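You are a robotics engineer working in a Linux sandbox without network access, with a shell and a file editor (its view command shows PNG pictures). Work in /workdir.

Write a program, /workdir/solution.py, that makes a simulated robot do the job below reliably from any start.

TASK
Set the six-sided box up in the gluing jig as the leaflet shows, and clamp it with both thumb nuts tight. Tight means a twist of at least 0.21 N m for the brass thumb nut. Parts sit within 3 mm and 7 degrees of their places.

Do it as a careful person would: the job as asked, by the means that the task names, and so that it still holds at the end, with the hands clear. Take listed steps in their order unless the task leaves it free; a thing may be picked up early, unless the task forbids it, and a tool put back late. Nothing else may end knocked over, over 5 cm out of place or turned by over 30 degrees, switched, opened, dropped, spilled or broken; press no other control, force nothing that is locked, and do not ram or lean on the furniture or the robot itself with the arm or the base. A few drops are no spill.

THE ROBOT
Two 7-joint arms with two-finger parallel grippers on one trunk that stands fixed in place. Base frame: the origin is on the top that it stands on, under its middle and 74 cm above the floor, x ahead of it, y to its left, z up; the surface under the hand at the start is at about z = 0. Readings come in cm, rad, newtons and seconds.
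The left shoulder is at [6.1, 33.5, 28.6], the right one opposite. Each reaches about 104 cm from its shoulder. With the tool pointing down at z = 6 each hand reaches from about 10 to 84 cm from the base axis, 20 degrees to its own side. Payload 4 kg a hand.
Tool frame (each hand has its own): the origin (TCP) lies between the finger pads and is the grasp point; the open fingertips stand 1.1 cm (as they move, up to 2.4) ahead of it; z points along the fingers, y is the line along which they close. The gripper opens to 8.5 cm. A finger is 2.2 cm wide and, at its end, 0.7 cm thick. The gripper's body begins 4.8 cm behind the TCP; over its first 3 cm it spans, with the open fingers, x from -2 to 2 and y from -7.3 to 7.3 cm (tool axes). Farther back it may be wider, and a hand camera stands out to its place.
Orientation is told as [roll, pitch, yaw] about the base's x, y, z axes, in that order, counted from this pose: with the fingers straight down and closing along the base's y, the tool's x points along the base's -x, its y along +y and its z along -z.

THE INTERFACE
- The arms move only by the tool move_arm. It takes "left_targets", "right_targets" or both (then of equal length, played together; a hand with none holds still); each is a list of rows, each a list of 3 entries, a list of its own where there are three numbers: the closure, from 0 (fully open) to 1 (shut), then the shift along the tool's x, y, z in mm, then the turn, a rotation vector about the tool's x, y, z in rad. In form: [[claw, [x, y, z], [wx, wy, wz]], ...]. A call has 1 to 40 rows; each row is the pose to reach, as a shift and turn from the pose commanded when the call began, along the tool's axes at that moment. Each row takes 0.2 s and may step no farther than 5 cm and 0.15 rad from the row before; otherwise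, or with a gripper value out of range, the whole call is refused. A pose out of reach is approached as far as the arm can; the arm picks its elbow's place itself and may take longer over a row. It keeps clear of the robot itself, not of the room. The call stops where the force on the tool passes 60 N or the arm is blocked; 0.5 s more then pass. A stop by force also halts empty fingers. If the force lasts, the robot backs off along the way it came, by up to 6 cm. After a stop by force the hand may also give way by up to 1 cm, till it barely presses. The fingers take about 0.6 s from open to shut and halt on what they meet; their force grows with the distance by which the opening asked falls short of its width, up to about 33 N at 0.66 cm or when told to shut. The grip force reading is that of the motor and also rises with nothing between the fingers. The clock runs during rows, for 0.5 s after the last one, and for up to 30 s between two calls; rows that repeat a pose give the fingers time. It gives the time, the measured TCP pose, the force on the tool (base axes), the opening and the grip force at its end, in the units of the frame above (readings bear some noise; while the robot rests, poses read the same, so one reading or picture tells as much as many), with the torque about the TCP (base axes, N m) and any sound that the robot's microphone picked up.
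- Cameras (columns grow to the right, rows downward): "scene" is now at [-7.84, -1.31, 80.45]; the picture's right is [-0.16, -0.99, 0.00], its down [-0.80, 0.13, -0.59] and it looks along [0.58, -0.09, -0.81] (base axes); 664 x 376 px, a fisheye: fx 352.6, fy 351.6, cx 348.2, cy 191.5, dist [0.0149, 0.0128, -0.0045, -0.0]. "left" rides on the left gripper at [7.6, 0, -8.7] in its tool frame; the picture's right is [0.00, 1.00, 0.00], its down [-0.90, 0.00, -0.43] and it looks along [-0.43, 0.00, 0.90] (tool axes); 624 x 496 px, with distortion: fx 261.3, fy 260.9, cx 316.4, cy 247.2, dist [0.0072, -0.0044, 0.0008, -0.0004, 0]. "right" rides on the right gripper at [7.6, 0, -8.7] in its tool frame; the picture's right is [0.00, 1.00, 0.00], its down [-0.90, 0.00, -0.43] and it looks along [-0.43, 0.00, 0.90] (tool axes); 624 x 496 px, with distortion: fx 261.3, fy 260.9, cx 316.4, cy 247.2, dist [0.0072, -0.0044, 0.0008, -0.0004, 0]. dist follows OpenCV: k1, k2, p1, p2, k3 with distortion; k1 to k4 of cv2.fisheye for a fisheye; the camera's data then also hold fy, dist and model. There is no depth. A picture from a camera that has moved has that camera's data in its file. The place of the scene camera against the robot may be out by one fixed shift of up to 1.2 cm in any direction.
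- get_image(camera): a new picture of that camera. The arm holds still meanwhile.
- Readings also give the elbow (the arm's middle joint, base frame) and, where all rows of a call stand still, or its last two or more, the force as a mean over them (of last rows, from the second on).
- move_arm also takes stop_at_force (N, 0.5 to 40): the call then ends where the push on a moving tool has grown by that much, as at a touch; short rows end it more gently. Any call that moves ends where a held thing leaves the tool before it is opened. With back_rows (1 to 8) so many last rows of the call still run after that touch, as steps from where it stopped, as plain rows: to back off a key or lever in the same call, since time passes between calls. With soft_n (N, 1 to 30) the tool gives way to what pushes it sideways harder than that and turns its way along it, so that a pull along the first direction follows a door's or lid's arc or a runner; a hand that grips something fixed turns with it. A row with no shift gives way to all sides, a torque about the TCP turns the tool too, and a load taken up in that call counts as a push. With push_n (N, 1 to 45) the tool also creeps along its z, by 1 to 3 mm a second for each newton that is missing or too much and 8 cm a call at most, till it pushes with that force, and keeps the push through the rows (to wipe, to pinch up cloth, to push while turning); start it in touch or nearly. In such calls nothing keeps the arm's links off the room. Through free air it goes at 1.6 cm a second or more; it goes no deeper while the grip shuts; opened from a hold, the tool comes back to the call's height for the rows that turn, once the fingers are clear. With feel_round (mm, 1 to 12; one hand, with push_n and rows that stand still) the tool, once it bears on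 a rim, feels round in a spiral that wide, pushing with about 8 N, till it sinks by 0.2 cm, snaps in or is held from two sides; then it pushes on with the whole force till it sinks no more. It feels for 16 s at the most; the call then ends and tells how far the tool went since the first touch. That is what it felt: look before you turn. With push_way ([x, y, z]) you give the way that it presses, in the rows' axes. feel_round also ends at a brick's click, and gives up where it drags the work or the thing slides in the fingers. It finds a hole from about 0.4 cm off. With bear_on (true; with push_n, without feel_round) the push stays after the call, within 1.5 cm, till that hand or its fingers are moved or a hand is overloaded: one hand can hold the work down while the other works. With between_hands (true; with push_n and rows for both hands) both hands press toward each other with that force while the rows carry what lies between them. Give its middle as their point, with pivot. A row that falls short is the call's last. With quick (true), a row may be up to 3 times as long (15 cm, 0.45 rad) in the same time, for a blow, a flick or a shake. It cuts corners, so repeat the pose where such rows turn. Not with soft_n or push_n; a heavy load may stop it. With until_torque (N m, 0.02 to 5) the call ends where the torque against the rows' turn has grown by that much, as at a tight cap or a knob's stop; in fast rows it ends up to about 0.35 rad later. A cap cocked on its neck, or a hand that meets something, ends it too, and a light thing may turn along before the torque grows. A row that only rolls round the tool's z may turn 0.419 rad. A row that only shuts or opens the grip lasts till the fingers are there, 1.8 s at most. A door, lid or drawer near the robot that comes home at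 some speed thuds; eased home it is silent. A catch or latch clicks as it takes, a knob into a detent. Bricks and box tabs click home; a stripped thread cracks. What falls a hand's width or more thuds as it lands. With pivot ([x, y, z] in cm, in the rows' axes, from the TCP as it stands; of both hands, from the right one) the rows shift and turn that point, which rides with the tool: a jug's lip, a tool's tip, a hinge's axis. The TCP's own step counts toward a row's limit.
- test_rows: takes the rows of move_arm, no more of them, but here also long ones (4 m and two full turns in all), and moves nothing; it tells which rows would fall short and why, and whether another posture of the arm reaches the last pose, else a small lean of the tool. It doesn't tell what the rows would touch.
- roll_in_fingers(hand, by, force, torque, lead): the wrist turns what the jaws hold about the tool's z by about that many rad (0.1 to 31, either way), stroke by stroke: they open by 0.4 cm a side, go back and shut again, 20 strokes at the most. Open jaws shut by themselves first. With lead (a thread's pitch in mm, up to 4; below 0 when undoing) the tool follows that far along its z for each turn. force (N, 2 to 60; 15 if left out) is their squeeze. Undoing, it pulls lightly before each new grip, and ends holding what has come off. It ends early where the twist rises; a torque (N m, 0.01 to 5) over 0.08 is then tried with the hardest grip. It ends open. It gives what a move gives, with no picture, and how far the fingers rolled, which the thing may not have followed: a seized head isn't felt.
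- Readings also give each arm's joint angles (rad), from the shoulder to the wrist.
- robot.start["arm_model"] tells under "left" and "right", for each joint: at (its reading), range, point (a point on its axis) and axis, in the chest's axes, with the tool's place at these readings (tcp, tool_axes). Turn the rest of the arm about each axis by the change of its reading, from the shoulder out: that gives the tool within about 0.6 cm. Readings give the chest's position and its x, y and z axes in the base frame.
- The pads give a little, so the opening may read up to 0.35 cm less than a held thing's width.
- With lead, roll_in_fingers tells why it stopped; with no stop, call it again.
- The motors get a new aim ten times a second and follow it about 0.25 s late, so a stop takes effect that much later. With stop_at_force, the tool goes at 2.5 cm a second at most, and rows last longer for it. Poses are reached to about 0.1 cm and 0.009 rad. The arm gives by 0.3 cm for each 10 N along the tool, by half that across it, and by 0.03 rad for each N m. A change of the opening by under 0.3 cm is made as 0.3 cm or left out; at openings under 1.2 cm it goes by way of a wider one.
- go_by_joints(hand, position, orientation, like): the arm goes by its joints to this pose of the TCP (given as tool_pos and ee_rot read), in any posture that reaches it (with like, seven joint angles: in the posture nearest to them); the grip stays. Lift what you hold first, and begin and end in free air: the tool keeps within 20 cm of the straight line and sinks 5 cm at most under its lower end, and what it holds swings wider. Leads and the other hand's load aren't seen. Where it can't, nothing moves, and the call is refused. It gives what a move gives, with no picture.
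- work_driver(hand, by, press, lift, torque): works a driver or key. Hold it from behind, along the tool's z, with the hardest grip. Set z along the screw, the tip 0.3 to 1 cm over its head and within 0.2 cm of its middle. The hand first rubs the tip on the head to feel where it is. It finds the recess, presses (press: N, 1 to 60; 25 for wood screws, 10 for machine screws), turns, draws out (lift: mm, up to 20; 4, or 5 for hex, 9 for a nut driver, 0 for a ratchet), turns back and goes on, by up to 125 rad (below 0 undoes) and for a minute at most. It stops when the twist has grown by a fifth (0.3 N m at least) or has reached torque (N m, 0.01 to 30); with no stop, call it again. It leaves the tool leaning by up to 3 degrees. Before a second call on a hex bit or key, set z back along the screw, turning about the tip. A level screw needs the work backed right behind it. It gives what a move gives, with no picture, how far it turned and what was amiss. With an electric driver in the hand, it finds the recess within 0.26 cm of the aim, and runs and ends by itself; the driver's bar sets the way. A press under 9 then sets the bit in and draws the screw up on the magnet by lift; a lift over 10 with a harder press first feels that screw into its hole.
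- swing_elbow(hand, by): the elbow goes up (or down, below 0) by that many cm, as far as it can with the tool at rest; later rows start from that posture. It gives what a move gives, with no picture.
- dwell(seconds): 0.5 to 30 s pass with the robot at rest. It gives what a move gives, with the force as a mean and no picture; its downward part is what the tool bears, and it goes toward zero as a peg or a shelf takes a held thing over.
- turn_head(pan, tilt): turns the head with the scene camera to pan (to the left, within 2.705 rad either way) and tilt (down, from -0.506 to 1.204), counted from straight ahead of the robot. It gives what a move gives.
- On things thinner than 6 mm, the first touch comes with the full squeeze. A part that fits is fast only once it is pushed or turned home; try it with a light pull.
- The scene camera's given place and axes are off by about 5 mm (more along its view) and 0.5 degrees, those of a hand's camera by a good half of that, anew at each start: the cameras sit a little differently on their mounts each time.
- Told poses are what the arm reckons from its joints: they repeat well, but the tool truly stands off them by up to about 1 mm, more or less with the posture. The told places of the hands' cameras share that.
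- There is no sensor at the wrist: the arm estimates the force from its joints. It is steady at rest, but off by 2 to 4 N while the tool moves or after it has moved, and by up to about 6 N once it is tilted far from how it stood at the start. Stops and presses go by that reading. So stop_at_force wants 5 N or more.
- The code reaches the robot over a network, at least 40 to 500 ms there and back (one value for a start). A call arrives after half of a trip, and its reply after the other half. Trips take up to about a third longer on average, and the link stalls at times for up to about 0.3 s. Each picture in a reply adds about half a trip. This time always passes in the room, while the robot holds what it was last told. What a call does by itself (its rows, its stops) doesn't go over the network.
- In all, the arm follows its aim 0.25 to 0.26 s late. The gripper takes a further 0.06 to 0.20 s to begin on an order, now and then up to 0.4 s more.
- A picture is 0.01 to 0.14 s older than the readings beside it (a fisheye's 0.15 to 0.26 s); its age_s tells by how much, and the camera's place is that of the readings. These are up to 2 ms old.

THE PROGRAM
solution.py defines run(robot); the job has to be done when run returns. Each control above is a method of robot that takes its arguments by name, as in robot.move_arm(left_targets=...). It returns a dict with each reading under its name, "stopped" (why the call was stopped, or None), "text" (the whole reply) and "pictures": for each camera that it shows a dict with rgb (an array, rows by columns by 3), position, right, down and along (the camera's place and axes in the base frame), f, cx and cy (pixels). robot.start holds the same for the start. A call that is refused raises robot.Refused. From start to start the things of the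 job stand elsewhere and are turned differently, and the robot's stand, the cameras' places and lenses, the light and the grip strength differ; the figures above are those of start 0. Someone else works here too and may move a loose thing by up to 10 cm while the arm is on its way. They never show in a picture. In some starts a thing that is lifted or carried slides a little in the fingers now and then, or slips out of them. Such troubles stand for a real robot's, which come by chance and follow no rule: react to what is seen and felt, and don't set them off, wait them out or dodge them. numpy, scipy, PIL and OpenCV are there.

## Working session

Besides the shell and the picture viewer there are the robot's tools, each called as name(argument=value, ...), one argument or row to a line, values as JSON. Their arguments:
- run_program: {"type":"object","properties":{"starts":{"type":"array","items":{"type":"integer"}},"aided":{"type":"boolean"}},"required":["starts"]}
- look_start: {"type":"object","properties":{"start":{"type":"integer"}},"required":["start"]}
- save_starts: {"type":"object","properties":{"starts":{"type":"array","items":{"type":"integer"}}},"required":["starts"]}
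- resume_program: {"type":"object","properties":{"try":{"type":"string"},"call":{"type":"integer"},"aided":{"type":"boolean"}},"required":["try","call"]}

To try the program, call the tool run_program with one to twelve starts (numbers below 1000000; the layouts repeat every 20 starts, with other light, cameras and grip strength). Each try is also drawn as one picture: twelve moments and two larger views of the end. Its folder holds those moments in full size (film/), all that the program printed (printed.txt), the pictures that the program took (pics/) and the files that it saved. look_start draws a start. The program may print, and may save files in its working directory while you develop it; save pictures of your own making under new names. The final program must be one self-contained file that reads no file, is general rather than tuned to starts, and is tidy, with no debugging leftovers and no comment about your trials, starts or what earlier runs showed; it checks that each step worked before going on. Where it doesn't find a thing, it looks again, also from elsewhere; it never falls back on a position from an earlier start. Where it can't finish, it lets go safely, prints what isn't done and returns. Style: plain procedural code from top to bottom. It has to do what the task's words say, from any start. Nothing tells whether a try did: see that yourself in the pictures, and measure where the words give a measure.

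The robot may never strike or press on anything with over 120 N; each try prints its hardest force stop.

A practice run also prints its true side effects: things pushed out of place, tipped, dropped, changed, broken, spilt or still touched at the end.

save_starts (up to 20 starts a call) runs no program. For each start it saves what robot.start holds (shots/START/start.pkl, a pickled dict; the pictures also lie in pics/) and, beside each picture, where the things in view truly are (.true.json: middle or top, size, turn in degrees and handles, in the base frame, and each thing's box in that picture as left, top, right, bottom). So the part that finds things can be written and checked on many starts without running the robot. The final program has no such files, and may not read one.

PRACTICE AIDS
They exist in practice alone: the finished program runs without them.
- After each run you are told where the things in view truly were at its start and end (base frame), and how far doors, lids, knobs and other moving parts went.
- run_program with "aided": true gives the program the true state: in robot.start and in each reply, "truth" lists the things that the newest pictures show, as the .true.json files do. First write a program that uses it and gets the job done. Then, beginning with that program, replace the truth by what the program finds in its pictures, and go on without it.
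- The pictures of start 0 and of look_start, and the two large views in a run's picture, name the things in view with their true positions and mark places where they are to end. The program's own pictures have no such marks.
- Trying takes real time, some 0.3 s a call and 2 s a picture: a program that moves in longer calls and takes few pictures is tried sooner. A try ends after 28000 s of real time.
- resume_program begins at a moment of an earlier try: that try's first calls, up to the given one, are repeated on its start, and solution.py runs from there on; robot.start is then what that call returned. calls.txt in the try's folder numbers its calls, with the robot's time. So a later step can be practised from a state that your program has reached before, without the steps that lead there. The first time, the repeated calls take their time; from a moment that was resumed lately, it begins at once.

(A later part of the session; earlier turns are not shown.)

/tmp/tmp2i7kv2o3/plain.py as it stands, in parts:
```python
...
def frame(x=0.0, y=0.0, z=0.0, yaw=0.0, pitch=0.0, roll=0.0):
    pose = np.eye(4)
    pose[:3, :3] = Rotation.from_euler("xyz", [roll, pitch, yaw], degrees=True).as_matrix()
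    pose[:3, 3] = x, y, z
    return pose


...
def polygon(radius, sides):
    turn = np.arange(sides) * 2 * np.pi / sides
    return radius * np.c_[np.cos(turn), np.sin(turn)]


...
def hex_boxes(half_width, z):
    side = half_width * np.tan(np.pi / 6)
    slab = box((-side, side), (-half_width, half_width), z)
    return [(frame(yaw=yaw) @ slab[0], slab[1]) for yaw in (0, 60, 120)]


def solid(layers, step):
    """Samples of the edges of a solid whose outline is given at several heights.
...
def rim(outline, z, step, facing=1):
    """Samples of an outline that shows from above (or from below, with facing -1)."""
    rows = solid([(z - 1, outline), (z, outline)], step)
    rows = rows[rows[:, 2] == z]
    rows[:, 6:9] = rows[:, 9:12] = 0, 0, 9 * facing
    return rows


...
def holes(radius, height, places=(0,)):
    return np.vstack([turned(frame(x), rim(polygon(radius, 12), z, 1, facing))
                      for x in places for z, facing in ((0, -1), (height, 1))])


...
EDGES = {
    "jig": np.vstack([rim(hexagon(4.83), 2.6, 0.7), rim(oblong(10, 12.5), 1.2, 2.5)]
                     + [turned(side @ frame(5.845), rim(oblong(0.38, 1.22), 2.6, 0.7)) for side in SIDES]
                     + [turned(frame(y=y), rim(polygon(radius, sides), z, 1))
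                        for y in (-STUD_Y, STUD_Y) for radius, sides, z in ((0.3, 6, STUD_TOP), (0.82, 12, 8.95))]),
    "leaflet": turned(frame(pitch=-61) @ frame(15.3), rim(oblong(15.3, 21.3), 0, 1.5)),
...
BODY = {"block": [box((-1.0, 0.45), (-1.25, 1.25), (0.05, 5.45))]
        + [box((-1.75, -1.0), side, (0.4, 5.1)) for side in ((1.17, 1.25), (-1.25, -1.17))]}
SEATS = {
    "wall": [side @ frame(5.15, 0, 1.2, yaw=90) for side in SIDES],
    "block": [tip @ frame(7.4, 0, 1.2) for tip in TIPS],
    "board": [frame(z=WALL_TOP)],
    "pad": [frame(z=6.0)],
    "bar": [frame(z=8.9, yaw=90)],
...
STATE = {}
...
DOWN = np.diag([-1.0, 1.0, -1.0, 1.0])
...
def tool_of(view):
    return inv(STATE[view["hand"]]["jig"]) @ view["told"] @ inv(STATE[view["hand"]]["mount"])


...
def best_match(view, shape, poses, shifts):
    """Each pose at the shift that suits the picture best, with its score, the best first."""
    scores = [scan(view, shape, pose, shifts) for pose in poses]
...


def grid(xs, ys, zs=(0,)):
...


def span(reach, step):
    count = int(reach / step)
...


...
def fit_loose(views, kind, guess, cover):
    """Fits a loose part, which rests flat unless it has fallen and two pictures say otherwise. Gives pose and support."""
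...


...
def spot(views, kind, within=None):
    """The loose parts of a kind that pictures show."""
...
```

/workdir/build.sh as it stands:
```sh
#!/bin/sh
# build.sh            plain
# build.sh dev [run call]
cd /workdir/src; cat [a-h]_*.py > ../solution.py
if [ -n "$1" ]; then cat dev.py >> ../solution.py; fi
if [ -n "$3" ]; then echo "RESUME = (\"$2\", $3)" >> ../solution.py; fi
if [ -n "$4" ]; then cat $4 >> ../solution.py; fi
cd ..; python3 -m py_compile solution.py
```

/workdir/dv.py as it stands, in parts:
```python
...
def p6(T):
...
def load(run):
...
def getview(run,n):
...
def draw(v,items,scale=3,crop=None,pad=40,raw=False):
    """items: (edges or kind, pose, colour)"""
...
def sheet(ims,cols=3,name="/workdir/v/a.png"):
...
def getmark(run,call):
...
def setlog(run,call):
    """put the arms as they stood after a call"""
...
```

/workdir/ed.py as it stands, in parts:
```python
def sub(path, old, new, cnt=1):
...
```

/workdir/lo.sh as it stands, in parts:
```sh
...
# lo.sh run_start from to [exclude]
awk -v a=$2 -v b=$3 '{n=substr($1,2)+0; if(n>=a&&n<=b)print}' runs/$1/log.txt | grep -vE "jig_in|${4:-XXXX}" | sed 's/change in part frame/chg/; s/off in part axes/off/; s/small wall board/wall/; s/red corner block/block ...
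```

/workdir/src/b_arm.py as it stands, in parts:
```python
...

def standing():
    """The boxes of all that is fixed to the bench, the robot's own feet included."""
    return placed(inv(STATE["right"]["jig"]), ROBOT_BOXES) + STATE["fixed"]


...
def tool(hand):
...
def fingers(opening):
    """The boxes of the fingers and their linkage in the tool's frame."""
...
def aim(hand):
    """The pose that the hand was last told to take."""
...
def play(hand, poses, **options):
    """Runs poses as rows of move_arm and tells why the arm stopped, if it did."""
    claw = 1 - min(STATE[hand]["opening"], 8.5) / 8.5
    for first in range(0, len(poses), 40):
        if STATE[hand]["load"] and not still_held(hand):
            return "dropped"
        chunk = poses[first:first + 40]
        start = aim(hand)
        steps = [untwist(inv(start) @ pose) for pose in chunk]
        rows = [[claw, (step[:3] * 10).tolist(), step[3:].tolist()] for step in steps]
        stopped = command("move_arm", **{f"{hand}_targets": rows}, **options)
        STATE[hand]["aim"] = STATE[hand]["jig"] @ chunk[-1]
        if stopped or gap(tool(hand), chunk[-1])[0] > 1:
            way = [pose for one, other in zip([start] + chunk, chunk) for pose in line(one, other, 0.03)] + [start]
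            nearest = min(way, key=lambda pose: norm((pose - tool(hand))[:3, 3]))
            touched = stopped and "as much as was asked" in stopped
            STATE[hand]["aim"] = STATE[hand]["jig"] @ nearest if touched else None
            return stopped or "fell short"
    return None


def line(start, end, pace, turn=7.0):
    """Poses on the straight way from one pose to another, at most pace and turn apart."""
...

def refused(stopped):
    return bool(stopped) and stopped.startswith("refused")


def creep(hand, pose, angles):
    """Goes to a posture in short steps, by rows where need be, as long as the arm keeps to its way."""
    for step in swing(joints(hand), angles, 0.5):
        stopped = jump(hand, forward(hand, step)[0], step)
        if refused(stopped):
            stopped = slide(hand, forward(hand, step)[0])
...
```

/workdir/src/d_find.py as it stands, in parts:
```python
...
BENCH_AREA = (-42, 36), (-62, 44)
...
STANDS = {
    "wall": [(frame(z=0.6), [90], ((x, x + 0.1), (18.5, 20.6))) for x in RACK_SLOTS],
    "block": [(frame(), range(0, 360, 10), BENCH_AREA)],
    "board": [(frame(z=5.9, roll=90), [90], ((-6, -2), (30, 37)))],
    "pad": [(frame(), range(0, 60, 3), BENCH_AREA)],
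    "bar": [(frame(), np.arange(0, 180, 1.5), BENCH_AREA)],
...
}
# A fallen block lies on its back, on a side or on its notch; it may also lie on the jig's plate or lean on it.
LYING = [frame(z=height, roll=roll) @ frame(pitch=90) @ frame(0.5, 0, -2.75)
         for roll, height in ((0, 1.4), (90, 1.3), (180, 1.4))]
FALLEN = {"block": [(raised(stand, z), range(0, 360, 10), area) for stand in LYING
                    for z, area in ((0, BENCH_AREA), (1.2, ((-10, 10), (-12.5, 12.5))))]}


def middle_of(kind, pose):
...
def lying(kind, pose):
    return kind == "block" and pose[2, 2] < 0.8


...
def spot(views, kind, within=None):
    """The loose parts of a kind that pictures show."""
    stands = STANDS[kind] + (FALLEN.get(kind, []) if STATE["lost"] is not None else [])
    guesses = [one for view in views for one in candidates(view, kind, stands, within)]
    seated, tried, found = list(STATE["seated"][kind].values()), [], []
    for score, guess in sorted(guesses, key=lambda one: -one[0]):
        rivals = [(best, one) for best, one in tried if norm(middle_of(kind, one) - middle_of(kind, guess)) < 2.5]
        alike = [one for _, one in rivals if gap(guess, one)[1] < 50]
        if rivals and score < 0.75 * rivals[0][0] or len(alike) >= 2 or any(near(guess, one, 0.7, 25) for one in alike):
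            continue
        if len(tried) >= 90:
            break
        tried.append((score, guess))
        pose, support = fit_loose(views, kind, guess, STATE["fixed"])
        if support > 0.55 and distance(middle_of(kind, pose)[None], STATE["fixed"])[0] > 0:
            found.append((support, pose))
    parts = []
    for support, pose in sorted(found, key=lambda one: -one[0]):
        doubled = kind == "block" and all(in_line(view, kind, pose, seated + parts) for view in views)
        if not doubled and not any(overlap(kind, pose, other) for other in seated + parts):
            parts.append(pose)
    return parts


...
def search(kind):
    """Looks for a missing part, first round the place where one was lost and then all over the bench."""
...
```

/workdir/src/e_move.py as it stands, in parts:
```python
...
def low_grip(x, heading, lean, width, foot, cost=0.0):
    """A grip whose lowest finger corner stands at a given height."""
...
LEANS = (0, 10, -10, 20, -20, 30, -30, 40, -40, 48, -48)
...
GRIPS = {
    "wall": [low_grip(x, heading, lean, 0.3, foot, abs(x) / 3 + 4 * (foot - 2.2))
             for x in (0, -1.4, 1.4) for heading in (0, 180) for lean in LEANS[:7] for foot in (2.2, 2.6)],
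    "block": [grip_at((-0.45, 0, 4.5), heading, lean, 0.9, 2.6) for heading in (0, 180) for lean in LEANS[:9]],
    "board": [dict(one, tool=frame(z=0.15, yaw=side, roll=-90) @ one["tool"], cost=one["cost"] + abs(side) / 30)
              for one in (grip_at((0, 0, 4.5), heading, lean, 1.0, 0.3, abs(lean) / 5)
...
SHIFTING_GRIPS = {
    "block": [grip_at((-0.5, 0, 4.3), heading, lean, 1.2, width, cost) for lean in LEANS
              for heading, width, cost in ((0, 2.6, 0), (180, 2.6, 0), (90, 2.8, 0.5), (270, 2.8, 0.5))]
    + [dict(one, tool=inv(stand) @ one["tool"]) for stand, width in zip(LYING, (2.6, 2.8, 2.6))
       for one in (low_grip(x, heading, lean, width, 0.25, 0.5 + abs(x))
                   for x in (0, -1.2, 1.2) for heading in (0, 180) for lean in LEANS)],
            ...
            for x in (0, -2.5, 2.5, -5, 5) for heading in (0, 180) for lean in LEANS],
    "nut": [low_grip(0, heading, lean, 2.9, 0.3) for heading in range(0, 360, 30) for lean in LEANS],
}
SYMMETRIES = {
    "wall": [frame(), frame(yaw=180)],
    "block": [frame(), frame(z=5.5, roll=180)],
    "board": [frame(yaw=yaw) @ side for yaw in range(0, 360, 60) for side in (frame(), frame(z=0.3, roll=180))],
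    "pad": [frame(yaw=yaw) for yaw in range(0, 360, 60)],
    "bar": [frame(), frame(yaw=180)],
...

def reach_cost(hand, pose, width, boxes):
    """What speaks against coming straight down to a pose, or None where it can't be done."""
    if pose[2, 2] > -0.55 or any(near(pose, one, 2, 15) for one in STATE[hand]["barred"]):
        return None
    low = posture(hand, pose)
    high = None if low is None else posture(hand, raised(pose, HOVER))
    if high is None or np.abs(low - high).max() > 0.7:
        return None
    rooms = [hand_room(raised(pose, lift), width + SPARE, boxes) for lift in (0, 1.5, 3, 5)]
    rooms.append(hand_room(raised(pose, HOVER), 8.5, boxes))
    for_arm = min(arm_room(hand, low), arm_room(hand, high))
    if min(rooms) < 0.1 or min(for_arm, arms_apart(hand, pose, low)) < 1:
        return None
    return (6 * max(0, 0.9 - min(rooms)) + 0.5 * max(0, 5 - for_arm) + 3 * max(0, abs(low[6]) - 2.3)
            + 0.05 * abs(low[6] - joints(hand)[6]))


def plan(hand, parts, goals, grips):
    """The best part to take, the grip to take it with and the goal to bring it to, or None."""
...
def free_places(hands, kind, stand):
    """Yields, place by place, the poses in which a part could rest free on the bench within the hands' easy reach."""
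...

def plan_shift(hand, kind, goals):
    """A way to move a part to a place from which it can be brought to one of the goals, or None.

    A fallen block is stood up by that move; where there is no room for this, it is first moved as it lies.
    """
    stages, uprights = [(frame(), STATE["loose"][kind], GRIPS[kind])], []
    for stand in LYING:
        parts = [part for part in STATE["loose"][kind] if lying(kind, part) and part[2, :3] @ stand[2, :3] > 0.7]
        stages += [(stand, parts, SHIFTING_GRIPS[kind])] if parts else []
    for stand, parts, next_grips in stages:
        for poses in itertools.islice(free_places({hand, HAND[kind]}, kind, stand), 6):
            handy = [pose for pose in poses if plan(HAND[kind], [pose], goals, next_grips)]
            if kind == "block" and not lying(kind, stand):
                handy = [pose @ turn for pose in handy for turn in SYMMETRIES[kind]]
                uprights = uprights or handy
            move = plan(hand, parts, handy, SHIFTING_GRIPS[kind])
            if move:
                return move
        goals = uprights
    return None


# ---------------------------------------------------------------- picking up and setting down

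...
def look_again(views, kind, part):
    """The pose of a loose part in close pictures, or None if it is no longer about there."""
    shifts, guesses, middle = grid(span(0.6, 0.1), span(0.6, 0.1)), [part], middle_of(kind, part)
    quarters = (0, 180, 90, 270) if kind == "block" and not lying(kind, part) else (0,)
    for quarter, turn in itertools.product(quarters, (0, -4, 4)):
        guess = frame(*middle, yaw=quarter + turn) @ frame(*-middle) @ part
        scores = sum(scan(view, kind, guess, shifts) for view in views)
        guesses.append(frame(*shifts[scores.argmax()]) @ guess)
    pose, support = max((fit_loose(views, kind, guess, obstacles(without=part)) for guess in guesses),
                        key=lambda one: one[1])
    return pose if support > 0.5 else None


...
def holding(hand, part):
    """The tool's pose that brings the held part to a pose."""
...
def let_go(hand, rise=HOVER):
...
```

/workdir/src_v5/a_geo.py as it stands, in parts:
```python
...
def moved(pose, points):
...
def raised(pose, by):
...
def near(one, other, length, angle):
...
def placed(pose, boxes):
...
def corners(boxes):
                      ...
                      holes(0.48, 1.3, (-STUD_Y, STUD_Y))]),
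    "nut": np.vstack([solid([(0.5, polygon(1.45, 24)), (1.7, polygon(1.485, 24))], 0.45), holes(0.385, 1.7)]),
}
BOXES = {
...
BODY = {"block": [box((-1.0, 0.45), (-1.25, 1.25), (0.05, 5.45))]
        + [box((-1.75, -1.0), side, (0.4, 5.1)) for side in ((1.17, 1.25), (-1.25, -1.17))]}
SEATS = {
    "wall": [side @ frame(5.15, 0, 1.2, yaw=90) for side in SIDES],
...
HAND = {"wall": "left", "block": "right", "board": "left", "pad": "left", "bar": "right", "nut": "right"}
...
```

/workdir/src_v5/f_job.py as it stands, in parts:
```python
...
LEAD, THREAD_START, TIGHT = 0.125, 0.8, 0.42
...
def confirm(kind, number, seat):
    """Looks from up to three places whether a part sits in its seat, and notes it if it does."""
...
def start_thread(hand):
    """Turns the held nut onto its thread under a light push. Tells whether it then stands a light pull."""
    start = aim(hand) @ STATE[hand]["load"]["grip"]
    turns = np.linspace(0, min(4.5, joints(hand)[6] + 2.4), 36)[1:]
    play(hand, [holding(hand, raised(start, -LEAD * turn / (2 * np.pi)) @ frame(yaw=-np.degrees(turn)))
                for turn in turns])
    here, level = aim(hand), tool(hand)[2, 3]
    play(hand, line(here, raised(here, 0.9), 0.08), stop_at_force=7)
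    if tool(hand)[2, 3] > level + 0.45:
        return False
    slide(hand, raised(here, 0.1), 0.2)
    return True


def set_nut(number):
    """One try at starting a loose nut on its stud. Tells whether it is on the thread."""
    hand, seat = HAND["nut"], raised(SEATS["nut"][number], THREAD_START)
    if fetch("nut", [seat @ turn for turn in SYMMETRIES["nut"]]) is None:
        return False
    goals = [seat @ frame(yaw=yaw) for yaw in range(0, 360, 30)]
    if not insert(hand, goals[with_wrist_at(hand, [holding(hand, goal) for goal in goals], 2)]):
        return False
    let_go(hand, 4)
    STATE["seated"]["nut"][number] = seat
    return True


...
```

```bash
cd /workdir && cat > x.py <<'E'
from dv import *
ims=[]
FL=frame(z=1.7,roll=180)
for n,p in ((87,(-20.91,-22.92)),(105,(-20.86,-22.9)),(107,(12.33,-40.11)),(86,(-20.9,-22.9))):
    v=getview("runs/032_start45",n)
    ims.append(draw(v,[("nut",frame(*p),G)],scale=5,pad=14,raw=True))
for n in (106,108):
    v=getview("runs/032_start45",n)
    ims.append(draw(v,[("nut",tool_of(v)@STATE["right"]["load"]["grip"],G)],scale=4,pad=18,raw=True))
sheet(ims)
import pickle,glob
for d in sorted(glob.glob("runs/0[12]*/dev.pkl")+glob.glob("runs/03*/dev.pkl")):
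    try: log=pickle.load(open(d,"rb"))["log"]
    except Exception: continue
    held={}
    for l in log:
        c,ctl,a,t,h,pose,f,w,j,out=l
        xyz=np.array([float(x) for x in pose.strip("()").replace("|","").split()[:3]])
        if h in held and w<0.1:
            s=held.pop(h); print(d[5:16],c,"w%.2f"%s[0],"after %.0fs"%(t-s[1]),"calls",c-s[3],"from",s[2].round(0),"prev",s[4].round(0),"to",xyz.round(0),ctl[:6],(out or "")[:70])
        elif h in held and abs(w-held[h][0])>0.6: held.pop(h)
        elif h in held: held[h][4]=xyz
        elif any(abs(w-x)<0.12 for x in (0.29,2.6,2.8,2.93,3.55)): held[h]=[w,t,xyz,c,xyz]
E
python3 x.py
```

```text
015_start2/ 319 w2.61 after 1s calls 1 from [  8. -33.   6.] prev [  8. -33.   6.] to [  8. -33.   8.] move_a stopped in row 4 (right hand): the held thing left the tool; the comma
015_start30 257 w2.60 after 3s calls 2 from [ -9. -37.   6.] prev [ -9. -37.   8.] to [ -9. -37.  13.] move_a stopped in row 4 (right hand): the held thing left the tool; the comma
016_start45 372 w2.60 after 3s calls 2 from [ -5. -18.   6.] prev [ -5. -18.   8.] to [ -5. -18.  13.] move_a stopped in row 4 (right hand): the held thing left the tool; the comma
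016_start48 281 w2.61 after 3s calls 2 from [  2. -38.   6.] prev [  2. -38.   8.] to [  2. -38.  13.] move_a stopped in row 4 (right hand): the held thing left the tool; the comma
016_start50 502 w3.56 after 3s calls 2 from [20. 33.  3.] prev [20. 33.  5.] to [20. 33. 10.] move_a stopped in row 4 (left hand): the held thing left the tool; the comman
016_start51 273 w2.59 after 3s calls 2 from [-18. -10.   6.] prev [-18. -11.   8.] to [-18. -11.  13.] move_a stopped in row 4 (right hand): the held thing left the tool; the comma
016_start51 441 w2.59 after 3s calls 2 from [ 12. -43.   6.] prev [ 12. -43.   8.] to [ 12. -43.  13.] move_a stopped in row 4 (right hand): the held thing left the tool; the comma
029_start50 297 w2.81 after 6s calls 3 from [-21. -36.   5.] prev [-21. -36.  12.] to [-10. -41.  11.] go_by_ stopped (right hand): the held thing left the tool; the commanded pose
029_start50 331 w2.59 after 3s calls 2 from [  7. -40.   6.] prev [  7. -40.   8.] to [  7. -40.  13.] move_a stopped in row 4 (right hand): the held thing left the tool; the comma
029_start51 305 w2.59 after 6s calls 3 from [ 11. -44.   6.] prev [ 11. -44.  13.] to [ 11. -44.  19.] go_by_ stopped (right hand): the held thing left the tool; the commanded pose
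029_start52 371 w2.59 after 9s calls 3 from [  7. -40.   6.] prev [  7. -40.  13.] to [  7. -13.  14.] go_by_ stopped (right hand): the held thing left the tool; the commanded pose
029_start52 497 w2.92 after 5s calls 3 from [ -8. -31.   3.] prev [ -8. -31.  10.] to [  7. -31.   8.] go_by_ stopped (right hand): the held thing left the tool; the commanded pose
029_start56 454 w2.97 after 3s calls 2 from [  8. -17.   3.] prev [  8. -17.   5.] to [  8. -17.  10.] move_a stopped in row 4 (right hand): the held thing left the tool; the comma
029_start57 256 w2.60 after 7s calls 3 from [ -8. -30.   6.] prev [ -8. -30.  13.] to [ -4. -17.  14.] go_by_ stopped (right hand): the held thing left the tool; the commanded pose
029_start57 395 w3.57 after 2s calls 2 from [12. 31.  3.] prev [12. 31.  5.] to [12. 31. 10.] move_a stopped in row 4 (left hand): the held thing left the tool; the comman
032_start45 422 w2.92 after 3s calls 2 from [ 12. -40.   3.] prev [ 12. -40.   5.] to [ 12. -40.  10.] move_a stopped in row 4 (right hand): the held thing left the tool; the comma
032_start45 458 w2.76 after 4s calls 3 from [-24. -27.   3.] prev [-24. -27.  10.] to [-22. -26.  10.] go_by_ stopped (right hand): the held thing left the tool; the commanded pose
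032_start59 425 w3.00 after 8s calls 3 from [ 12. -24.   3.] prev [ 12. -24.  10.] to [ 12. -18.  11.] go_by_ stopped (right hand): the held thing left the tool; the commanded pose
032_start60 364 w2.60 after 3s calls 2 from [ 21. -38.   3.] prev [ 21. -38.   5.] to [ 21. -38.  10.] move_a stopped in row 4 (right hand): the held thing left the tool; the comma
032_start76 320 w2.60 after 3s calls 2 from [ 21. -36.   6.] prev [ 21. -36.   8.] to [ 21. -36.  13.] move_a stopped in row 4 (right hand): the held thing left the tool; the comma
032_start76 386 w2.60 after 13s calls 8 from [-15.  -1.   5.] prev [ 20. -32.   8.] to [ 20. -32.   7.] move_a stopped in row 4 (right hand): the held thing left the tool; the comma
```

View /workdir/v/a.png

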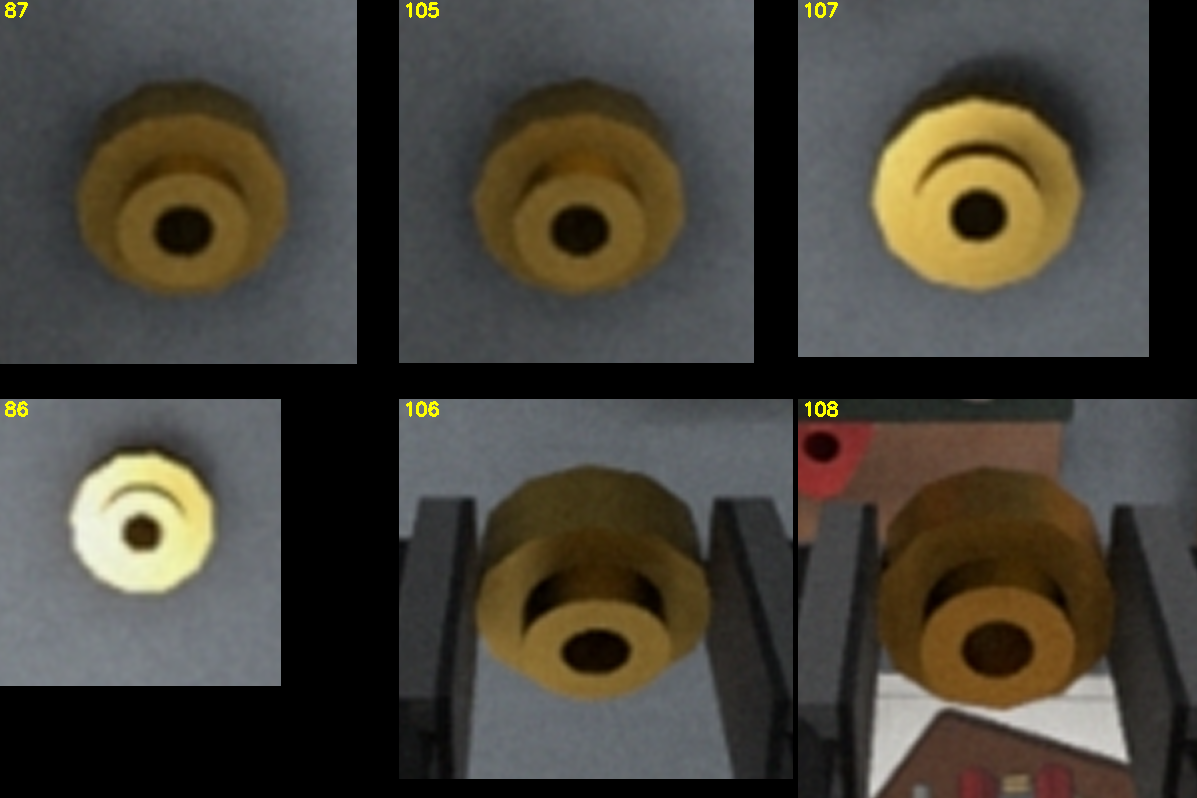

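```bash
cd /workdir && cat > x.py <<'E'
from dv import *
FL=frame(z=1.7,roll=180)
V=[]
for n,p in ((87,(-20.91,-22.92)),(93,(-20.9,-22.92)),(105,(-20.86,-22.9)),(107,(12.33,-40.11))):
    v=getview("runs/032_start45",n); V.append((v,frame(*p)))
BODY["nut"]=hex_boxes(1.2,(0.8,1.65))
for zk in (0.5,0.6,0.7,0.8):
  for rb in (0.85,0.9,0.95):
    EDGES["nut"]=np.vstack([solid([(zk, polygon(1.48, 24)), (1.7, polygon(1.48, 24))], 0.45), holes(0.385, 1.7), rim(polygon(rb,16),0,1,-1)])
    out=[]
    for v,p in V:
        g=best_match(v,"nut",[p@FL],grid(span(.6,.1),span(.6,.1)))[0][1]
        out.append(fit_loose([v],"nut",g,[]))
    print(zk,rb,[round(float(o[1]),2) for o in out],p6(out[0][0]))
print([t for t in V[0][0]["truth"] if "nut" in t["name"]], p6(STATE["right"]["jig"]))
E
python3 x.py
```

```text
0.5 0.85 [0.64, 0.6, 0.6, 0.7] (-20.89 -23.23 1.70 | -180.0 -0.0 -0.3)
0.5 0.9 [0.68, 0.75, 0.68, 0.77] (-20.89 -23.25 1.70 | -180.0 0.0 -1.2)
0.5 0.95 [0.63, 0.73, 0.66, 0.67] (-20.88 -23.24 1.70 | -179.9 0.0 -1.1)
0.6 0.85 [0.74, 0.72, 0.7, 0.8] (-20.88 -23.27 1.70 | 180.0 -0.0 1.4)
0.6 0.9 [0.83, 0.82, 0.78, 0.79] (-20.89 -23.28 1.70 | 180.0 -0.0 1.3)
0.6 0.95 [0.85, 0.78, 0.78, 0.8] (-20.88 -23.29 1.70 | -180.0 -0.0 1.3)
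0.7 0.85 [0.72, 0.72, 0.65, 0.69] (-20.88 -23.32 1.70 | 180.0 0.0 9.0)
0.7 0.9 [0.88, 0.84, 0.82, 0.81] (-20.88 -23.32 1.71 | 180.0 0.0 4.5)
0.7 0.95 [0.89, 0.92, 0.77, 0.83] (-20.88 -23.32 1.70 | 180.0 -0.0 0.3)
0.8 0.85 [0.69, 0.59, 0.58, 0.62] (-20.88 -23.36 1.70 | 180.0 0.0 9.4)
0.8 0.9 [0.78, 0.7, 0.59, 0.71] (-20.88 -23.33 1.71 | 179.9 -0.0 4.0)
0.8 0.95 [0.75, 0.77, 0.8, 0.7] (-20.88 -23.33 1.70 | -180.0 -0.0 -0.2)
[{'name': 'brass thumb nut', 'centre': [16.1, -14.3, 0.9], 'size': [3.0, 3.0, 1.7], 'yaw': -10.0, 'tilt': 180, 'foot_top_z': [0.0, 1.7]}] (37.01 9.00 0.04 | -0.0 -0.0 -0.0)
```

```bash
cd /workdir && cat > x.py <<'E'
from ed import sub
sub("a_geo.py", '''    "nut": np.vstack([solid([(0.5, polygon(1.45, 24)), (1.7, polygon(1.485, 24))], 0.45), holes(0.385, 1.7)]),
''', '''    "nut": np.vstack([solid([(0.7, polygon(1.48, 24)), (1.7, polygon(1.485, 24))], 0.45), holes(0.385, 1.7),
                      rim(polygon(0.92, 16), 0, 1, -1)]),
''')
sub("a_geo.py", '''for side in ((1.17, 1.25), (-1.25, -1.17))]}
''', '''for side in ((1.17, 1.25), (-1.25, -1.17))],
        "nut": hex_boxes(0.78, (0.05, 0.7))}
''')
sub("d_find.py", '''# A fallen block lies on its back, on a side or on its notch; it may also lie on the jig's plate or lean on it.
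LYING = [frame(z=height, roll=roll) @ frame(pitch=90) @ frame(0.5, 0, -2.75)
         for roll, height in ((0, 1.4), (90, 1.3), (180, 1.4))]
FALLEN = {"block": [(raised(stand, z), range(0, 360, 10), area) for stand in LYING
                    for z, area in ((0, BENCH_AREA), (1.2, ((-10, 10), (-12.5, 12.5))))]}
''', '''# A fallen block lies on its back, on a side or on its notch; a nut stands on its rim, lies upside down or leans.
ON_RIM, UPSIDE_DOWN, LEANING = frame(z=1.46, pitch=90), frame(z=1.7, pitch=180), frame(z=0.715, pitch=51.3)
LYING = {"block": [frame(z=height, roll=roll) @ frame(pitch=90) @ frame(0.5, 0, -2.75)
                   for roll, height in ((0, 1.4), (90, 1.3), (180, 1.4))],
         "nut": [ON_RIM, UPSIDE_DOWN]}
FALLEN = {kind: [(raised(stand, z), turns, area) for stand, turns in stands
                 for z, area in ((0, BENCH_AREA), (1.2, ((-10, 10), (-12.5, 12.5))))]
          for kind, stands in {"block": [(stand, range(0, 360, 10)) for stand in [frame()] + LYING["block"]],
                               "nut": [(frame(), [0]), (UPSIDE_DOWN, [0]), (ON_RIM, range(0, 360, 10)),
                                       (LEANING, range(0, 360, 10))]}.items()}
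''')
sub("d_find.py", '''    return kind == "block" and pose[2, 2] < 0.8''', '''    return kind in LYING and pose[2, 2] < 0.8''')
sub("d_find.py", '''    stands = STANDS[kind] + (FALLEN.get(kind, []) if STATE["lost"] is not None else [])
''', '''    stands = FALLEN[kind] if kind in FALLEN and STATE["lost"] is not None else STANDS[kind]
''')
sub("e_move.py", '''for stand, width in zip(LYING, (2.6, 2.8, 2.6))''', '''for stand, width in zip(LYING["block"], (2.6, 2.8, 2.6))''')
sub("e_move.py", '''    "nut": [low_grip(0, heading, lean, 2.9, 0.3) for heading in range(0, 360, 30) for lean in LEANS],
''', '''    "nut": [dict(one, tool=side @ frame(yaw=heading) @ one["tool"])
            for side, inward, foot in ((frame(), 0.4, 0.28), (UPSIDE_DOWN, 0.68, 0.2))
            for one in (low_grip(-inward * np.sin(np.radians(lean)), 0, lean, 2.9, foot) for lean in LEANS)
            for heading in range(0, 360, 30)],
''')
sub("e_move.py", '''def reach_cost(hand, pose, width, boxes):
    """What speaks against coming straight down to a pose, or None where it can't be done."""
    if pose[2, 2] > -0.55 or any(near(pose, one, 2, 15) for one in STATE[hand]["barred"]):
        return None
''', '''def downward(pose):
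    return pose[2, 2] < -0.55


def reach_cost(hand, pose, width, boxes):
    """What speaks against coming straight down to a pose, or None where it can't be done."""
    if not downward(pose) or corners(placed(pose, fingers(width)))[:, 2].min() < 0.05 \\
            or any(near(pose, one, 2, 15) for one in STATE[hand]["barred"]):
        return None
''')
s=open("src/e_move.py").read()
a=s.index("def plan_shift"); b=s.index("# ---------------------------------------------------------------- picking up")
s=s[:a]+'''def plan_shift(hand, kind, goals):
    """A way to move a part to a place from which it can be brought to one of the goals, or None.

    A fallen part is stood up by that move if it can be; else it is brought to lie so that a later move can do that.
    """
    parts, grips, onward = STATE["loose"][kind], SHIFTING_GRIPS[kind], []
    stands = [stand for stand in LYING.get(kind, ()) for part in parts if lying(kind, part)
              and any(downward(part @ grip["tool"]) and downward(stand @ grip["tool"]) for grip in grips)]
    for stand in [frame()] + stands:
        first, next_move = [], (onward, grips) if lying(kind, stand) else (goals, GRIPS[kind])
        for poses in itertools.islice(free_places({hand, HAND[kind]}, kind, stand), 6):
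            handy = [pose @ turn for pose in poses if plan(HAND[kind], [pose], *next_move) for turn in SYMMETRIES[kind]]
            move, first = plan(hand, parts, handy, grips), first or handy
            if move:
                return move
        parts, onward = [part for part in parts if lying(kind, part)], onward + first
    return None


'''+s[b:]
open("src/e_move.py","w").write(s)
sub("e_move.py", '''    shifts, guesses, middle = grid(span(0.6, 0.1), span(0.6, 0.1)), [part], middle_of(kind, part)
    quarters = (0, 180, 90, 270) if kind == "block" and not lying(kind, part) else (0,)
    for quarter, turn in itertools.product(quarters, (0, -4, 4)):
        guess = frame(*middle, yaw=quarter + turn) @ frame(*-middle) @ part
''', '''    shifts, guesses, middle = grid(span(0.6, 0.1), span(0.6, 0.1)), [part], middle_of(kind, part)
    quarters = (0, 180, 90, 270) if kind == "block" and not lying(kind, part) else (0,)
    sides = (frame(), UPSIDE_DOWN) if kind == "nut" else (frame(),)
    for quarter, turn, side in itertools.product(quarters, (0, -4, 4), sides):
        guess = frame(*middle, yaw=quarter + turn) @ frame(*-middle) @ part @ side
''')
sub("f_job.py", '''    play(hand, [holding(hand, raised(start, -LEAD * turn / (2 * np.pi)) @ frame(yaw=-np.degrees(turn)))
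                for turn in turns])
    here, level = aim(hand), tool(hand)[2, 3]
    play(hand, line(here, raised(here, 0.9), 0.08), stop_at_force=7)
    if tool(hand)[2, 3] > level + 0.45:
        return False
''', '''    play(hand, [holding(hand, raised(start, -LEAD * turn / (2 * np.pi)) @ frame(yaw=-np.degrees(turn)))
                for turn in turns])
    here, level = aim(hand), tool(hand)[2, 3]
    if not touched(play(hand, line(here, raised(here, 0.9), 0.08), stop_at_force=7)) or tool(hand)[2, 3] > level + 0.45:
        return False
''')
sub("f_job.py", '''    let_go(hand, 4)
    STATE["seated"]["nut"][number] = seat
    return True
''', '''    let_go(hand, 5)
    STATE["lost"] = seat[:3, 3]
    return confirm("nut", number, seat)
''')
sub("b_arm.py", '''            touched = stopped and "as much as was asked" in stopped
            STATE[hand]["aim"] = STATE[hand]["jig"] @ nearest if touched else None
''', '''            STATE[hand]["aim"] = STATE[hand]["jig"] @ nearest if touched(stopped) else None
''')
sub("b_arm.py", '''def refused(stopped):
    return bool(stopped) and stopped.startswith("refused")


''','')
sub("b_arm.py", '''def standing():''', '''def refused(stopped):
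    return bool(stopped) and stopped.startswith("refused")


def touched(stopped):
    return bool(stopped) and "as much as was asked" in stopped


def standing():''')
E
python3 x.py; grep -h -B2 "start_thread" runs/032_start{58,59,60,61,62,63,64,66,67,69,76}/log.txt | grep -E "move_arm|start_thread" | cut -c1-170 | grep -c touch;  grep -h "start_thread" runs/032_*/log.txt | wc -l; grep -h -B3 "start_thread" runs/032_start58/log.txt | cut -c1-200
cat > x.py <<'E'
from dv import *
import re
new=EDGES["nut"]; old=np.vstack([solid([(0.5, polygon(1.45, 24)), (1.7, polygon(1.485, 24))], 0.45), holes(0.385, 1.7)])
for s in (45,58,59,60,61,62,63,64,66,67,69,76):
    run="runs/032_start%d"%s; txt=""
    for l in open(run+"/log.txt"):
        m=re.search(r"look_again (nut|NONE) pic (\d+)",l)
        if m:
            v=getview(run,int(m[2]))
            if not STATE["seated"]["bar"]: continue
            t=min((t for t in v["truth"] if "nut" in t["name"]),key=lambda t:norm(moved(inv(STATE["right"]["jig"]),t["centre"])-tool_of(v)[:3,3]))
            c=moved(inv(STATE["right"]["jig"]),t["centre"]); part=frame(c[0]+.2,c[1]-.2); STATE["loose"]["nut"]=[part]
            sup=[]
            for e,side in ((old,frame()),(new,frame()),(new,UPSIDE_DOWN)):
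                EDGES["nut"]=e
                g=best_match(v,"nut",[part@side],grid(span(.6,.1),span(.6,.1)))[0][1]
                sup.append(fit_loose([v],"nut",g,[])[1])
            f=look_again([v],"nut",part)
            txt+=" | %d: %.2f %.2f %.2f ->%+.0f off %.2f"%(t["tilt"],*sup,f[2,2],norm((middle_of("nut",f)-c)[:2]))
    print(s,txt)
E
python3 x.py
```

```text
22
24
[403 969s] jig_in pic 83 support 0.88 at (-0.03 -0.01 0.00 | 0.0 0.0 -0.1)
[406 976s] lower_into True off (-0.03 -0.09 0.00 | -0.2 0.0 -0.3) force [2.9, -2.4, 0.7]
[408 986s] move_arm right (0.01 -9.82 13.66 | -179.7 0.2 -100.5) [1.9, -0.8, -0.5] [0.02, 0.0, 0.01] 2.76 row 7 (right hand): touch; the commanded pose now lies on th 
[409 988s] start_thread True (0.02 -9.82 13.66 | -179.8 0.2 -100.4) [1.2, -0.7, -0.7]
--
[443 1063s] move_arm right (0.08 9.79 13.82 | -179.8 0.2 -180.0) [-0.2, 2.3, -1.6] [-0.14, -0.17, -0.06] 2.76 row 7 (right hand): touch; the commanded pose now lies on th 
[443 1063s] lower_into True off (-0.09 -0.05 0.09 | -0.0 0.3 -0.0) force [-0.2, 2.3, -1.6]
[445 1073s] move_arm right (0.01 9.83 13.79 | -179.8 0.1 -77.7) [-3.7, -0.8, 0.3] [-0.17, -0.41, 0.0] 2.76 row 6 (right hand): touch; the commanded pose now lies on th 
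[446 1074s] start_thread True (0.01 9.83 13.79 | -179.8 0.1 -77.7) [-3.5, -0.3, 1.7]Traceback (most recent call last):
  File "/workdir/x.py", line 19, in <module>
    txt+=" | %d: %.2f %.2f %.2f ->%+.0f off %.2f"%(t["tilt"],*sup,f[2,2],norm((middle_of("nut",f)-c)[:2]))
                                                                  ~^^^^^
TypeError: 'NoneType' object is not subscriptable
```

```bash
cd /workdir && sed -i 's/            f=look_again(\[v\],"nut",part)/            f=look_again([v],"nut",part)\n            if f is None: txt+=" | NONE pic %s %s %s"%(m[2],np.round(sup,2),c); continue/' x.py && python3 x.py
```

```text
45  | 0: 0.67 0.72 0.31 ->+1 off 0.14 | NONE pic 79 [0. 0. 0.] [-25.11 -28.5    0.86] | NONE pic 82 [0. 0. 0.] [-25.11 -28.5    0.86] | 0: 0.92 0.84 0.41 ->+1 off 0.10 | 180: 0.44 0.47 0.89 ->-1 off 0.03 | 180: 0.46 0.49 0.86 ->-1 off 0.04 | 180: 0.51 0.52 0.86 ->-1 off 0.03 | 180: 0.48 0.49 0.82 ->-1 off 0.03 | 180: 0.60 0.53 0.84 ->-1 off 0.03
58  | 0: 0.85 0.86 0.14 ->+1 off 0.05 | 0: 0.82 0.83 0.30 ->+1 off 0.04 | NONE pic 84 [0. 0. 0.] [ 0.02 -9.81 11.8 ] | NONE pic 86 [0. 0. 0.] [ 0.02 -9.81 11.8 ]
59  | 0: 0.80 0.83 0.27 ->+1 off 0.08 | 0: 0.86 0.80 0.23 ->+1 off 0.07 | 0: 0.76 0.79 0.27 ->+1 off 0.12 | 0: 0.82 0.83 0.30 ->+1 off 0.08
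60  | 0: 0.62 0.62 0.19 ->+1 off 0.04 | NONE pic 84 [0.04 0.07 0.05] [-0.   -9.79 11.76]
61  | 0: 0.80 0.81 0.23 ->+1 off 0.08 | 0: 0.65 0.62 0.22 ->+1 off 0.17 | NONE pic 87 [0. 0. 0.] [ 0.03 -9.9  11.91] | NONE pic 89 [0. 0. 0.] [ 0.03 -9.9  11.91]
62  | 0: 0.94 0.90 0.55 ->+1 off 0.08 | 0: 0.63 0.64 0.22 ->+1 off 0.09
63  | 0: 0.80 0.81 0.23 ->+1 off 0.05 | NONE pic 79 [0. 0. 0.] [-0.02 -9.76 11.81]
64  | 0: 0.78 0.83 0.30 ->+1 off 0.07 | NONE pic 86 [0. 0. 0.] [-0.06 -9.82 11.71] | NONE pic 88 [0. 0. 0.] [-0.06 -9.82 11.71]
66  | NONE pic 81 [0. 0. 0.] [  2.44 -47.85   0.89] | 0: 0.65 0.62 0.28 ->+1 off 0.11
67  | 0: 0.82 0.85 0.28 ->+1 off 0.03 | 0: 0.71 0.73 0.20 ->+1 off 0.05 | 0: 0.87 0.82 0.41 ->+1 off 0.09 | 0: 0.69 0.75 0.25 ->+1 off 0.06
69  | 0: 0.93 0.92 0.10 ->+1 off 0.04 | 0: 0.86 0.85 0.09 ->+1 off 0.04 | 0: 0.76 0.77 0.23 ->+1 off 0.06
76  | NONE pic 98 [0. 0. 0.] [-12.57 -29.29   0.9 ] | 0: 0.88 0.74 0.28 ->+1 off 0.07 | 0: 0.78 0.85 0.28 ->+1 off 0.01
```

```bash
cd /workdir && cat > x.py <<'E'
from dv import *
import time
run="runs/032_start45"
getmark(run,499); setlog(run,499)
goals=[raised(SEATS["nut"][1],0.8)@t for t in SYMMETRIES["nut"]]
for p in (frame(-20.88,-23.3)@frame(x=0)@UPSIDE_DOWN, frame(-24,-35,yaw=40)@UPSIDE_DOWN, frame(5,-18,yaw=70)@ON_RIM, frame(20,-40,yaw=200)@LEANING, frame(7.5,-10.5,1.2)):
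    print("---")
    for k in range(5):
        STATE["loose"]["nut"]=[p]; t=time.time()
        m=plan("right",[p],goals,GRIPS["nut"])
        if m: print("direct",m["cost"]); break
        m=plan_shift("right","nut",goals)
        if not m: print("none",time.time()-t); break
        print(p6(p),"->",p6(m["goal"]),"tool",p6(p@m["grip"]["tool"]@DOWN),p6(m["goal"]@m["grip"]["tool"]@DOWN),"%.1f %.0fs"%(m["cost"],time.time()-t))
        p=m["goal"]
views=[getview(run,n) for n in (83,84,85,86)]
getview(run,86); STATE["loose"]["nut"]=[]
for k in range(3):
    t=time.time(); print([p6(x) for x in spot(views[k:k+2],"nut",((-22,-26),18))],time.time()-t)
t=time.time(); print([p6(x) for x in spot(views[3:],"nut")],time.time()-t)
E
python3 x.py; ./build.sh dev 032_start45 499
```

```text
---
(-20.88 -23.30 1.70 | 180.0 0.0 180.0) -> (12.00 -36.00 1.46 | 60.0 90.0 0.0) tool (-19.62 -23.30 2.61 | 0.0 -48.0 180.0) (11.55 -35.21 2.72 | -0.0 42.0 120.0) 6.1 22s
(12.00 -36.00 1.46 | 60.0 90.0 0.0) -> (8.00 -40.00 0.00 | 0.0 0.0 -60.0) tool (13.34 -38.33 2.93 | 0.0 42.0 -60.0) (7.26 -38.73 2.69 | -0.0 -48.0 -60.0) 8.3 2s
direct 0.018617783551742168
---
(-24.00 -35.00 1.70 | -180.0 0.0 -140.0) -> (12.00 -36.00 1.46 | 60.0 90.0 0.0) tool (-23.03 -34.19 2.61 | 0.0 -48.0 -140.0) (11.55 -35.21 2.72 | -0.0 42.0 120.0) 6.1 21s
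(12.00 -36.00 1.46 | 60.0 90.0 0.0) -> (8.00 -40.00 0.00 | 0.0 0.0 -60.0) tool (13.34 -38.33 2.93 | 0.0 42.0 -60.0) (7.26 -38.73 2.69 | -0.0 -48.0 -60.0) 8.3 2s
direct 0.018617783551742168
---
(5.00 -18.00 1.46 | -70.0 90.0 0.0) -> (12.00 -36.00 1.46 | 60.0 90.0 0.0) tool (4.69 -18.85 2.72 | -0.0 42.0 -110.0) (11.55 -35.21 2.72 | -0.0 42.0 120.0) 3.9 21s
(12.00 -36.00 1.46 | 60.0 90.0 0.0) -> (8.00 -40.00 0.00 | 0.0 0.0 -60.0) tool (13.34 -38.33 2.93 | 0.0 42.0 -60.0) (7.26 -38.73 2.69 | -0.0 -48.0 -60.0) 8.3 2s
direct 0.018617783551742168
---
direct 0.060733280535521496
---
direct 2.469392471940651
['(-25.05 -28.42 0.00 | 0.0 -0.0 2.2)'] 0.23101210594177246
[] 1.015493631362915
['(-20.87 -23.33 1.75 | 179.6 -0.5 -179.7)'] 2.2866170406341553
['(-20.87 -23.33 -0.00 | 0.0 0.0 -6.2)'] 1.1574280261993408<sys>:0: UserWarning: Gimbal lock detected. Setting third angle to zero since it is not possible to uniquely determine all angles.
```

resume_program(
  try="032_start45",
  call=499,
  aided=true,
)

```text
start 45: the program ran to its end; ended at 1878 s after 193 calls; force stops 0; side effects: none; picture: runs/033_start45/film.png
truly, at the start (base frame, cm): small wall board middle [31.0, 28.5, 2.9], turned -90.0 degrees; small wall board middle [34.6, 28.5, 2.9], turned -90.0 degrees; small wall board middle [38.2, 28.5, 2.9], turned -90.0 degrees; small wall board middle [41.8, 28.5, 2.9], turned -90.0 degrees; small wall board middle [45.4, 28.5, 2.9], turned -90.0 degrees; small wall board middle [49.0, 28.5, 2.9], turned -90.0 degrees; red corner block middle [40.8, -5.4, 2.8], turned 72.0 degrees; red corner block middle [31.6, -8.7, 2.8], turned -128.0 degrees; red corner block middle [24.1, 10.4, 2.8], turned -1.0 degrees; red corner block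 middle [44.2, -11.9, 2.8], turned -173.0 degrees; red corner block middle [38.4, -14.3, 2.8], turned -132.0 degrees; red corner block middle [46.4, -21.0, 2.8], turned 90.0 degrees; six-sided bottom board middle [33.0, 42.5, 5.9], turned 180.0 degrees; pressing pad middle [50.5, 42.4, 1.5], turned -110.0 degrees; green clamp bar middle [63.5, -20.8, 0.7], turned 141.0 degrees; brass thumb nut middle [11.9, -19.5, 0.9], turned -53.0 degrees
truly, at the end (base frame, cm): small wall board middle [41.5, 11.5, 3.4], turned -60.0 degrees; small wall board middle [37.0, 3.8, 3.4], turned 0.0 degrees; small wall board middle [32.5, 11.5, 3.4], turned -121.0 degrees; small wall board middle [32.5, 6.4, 3.4], turned -60.0 degrees; small wall board middle [37.0, 14.2, 3.4], turned 0.0 degrees; small wall board middle [41.5, 6.5, 3.4], turned -120.0 degrees; red corner block middle [40.5, 15.0, 4.0], turned 61.0 degrees; red corner block middle [40.5, 3.0, 4.0], turned -60.0 degrees; red corner block middle [43.9, 9.0, 4.0], turned -2.0 degrees; red corner block middle [33.5, 3.0, 4.0], turned -118.0 degrees; red corner block middle [33.6, 15.0, 4.0], turned 120.0 degrees; red corner block middle [30.1, 9.0, 4.0], turned 180.0 degrees; six-sided bottom board middle [36.9, 9.0, 5.8], turned 30.0 degrees; pressing pad middle [37.1, 8.9, 7.4], turned -150.0 degrees; green clamp bar middle [37.0, 9.1, 9.6], turned 90.0 degrees; brass thumb nut middle [37.0, 18.8, 11.1], turned -87.0 degrees
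solution.py:1628: UserWarning: Gimbal lock detected. Setting third angle to zero since it is not possible to uniquely determine all angles.
  text = show(out, *a, **k)
The box is set up and both nuts are tight.
```

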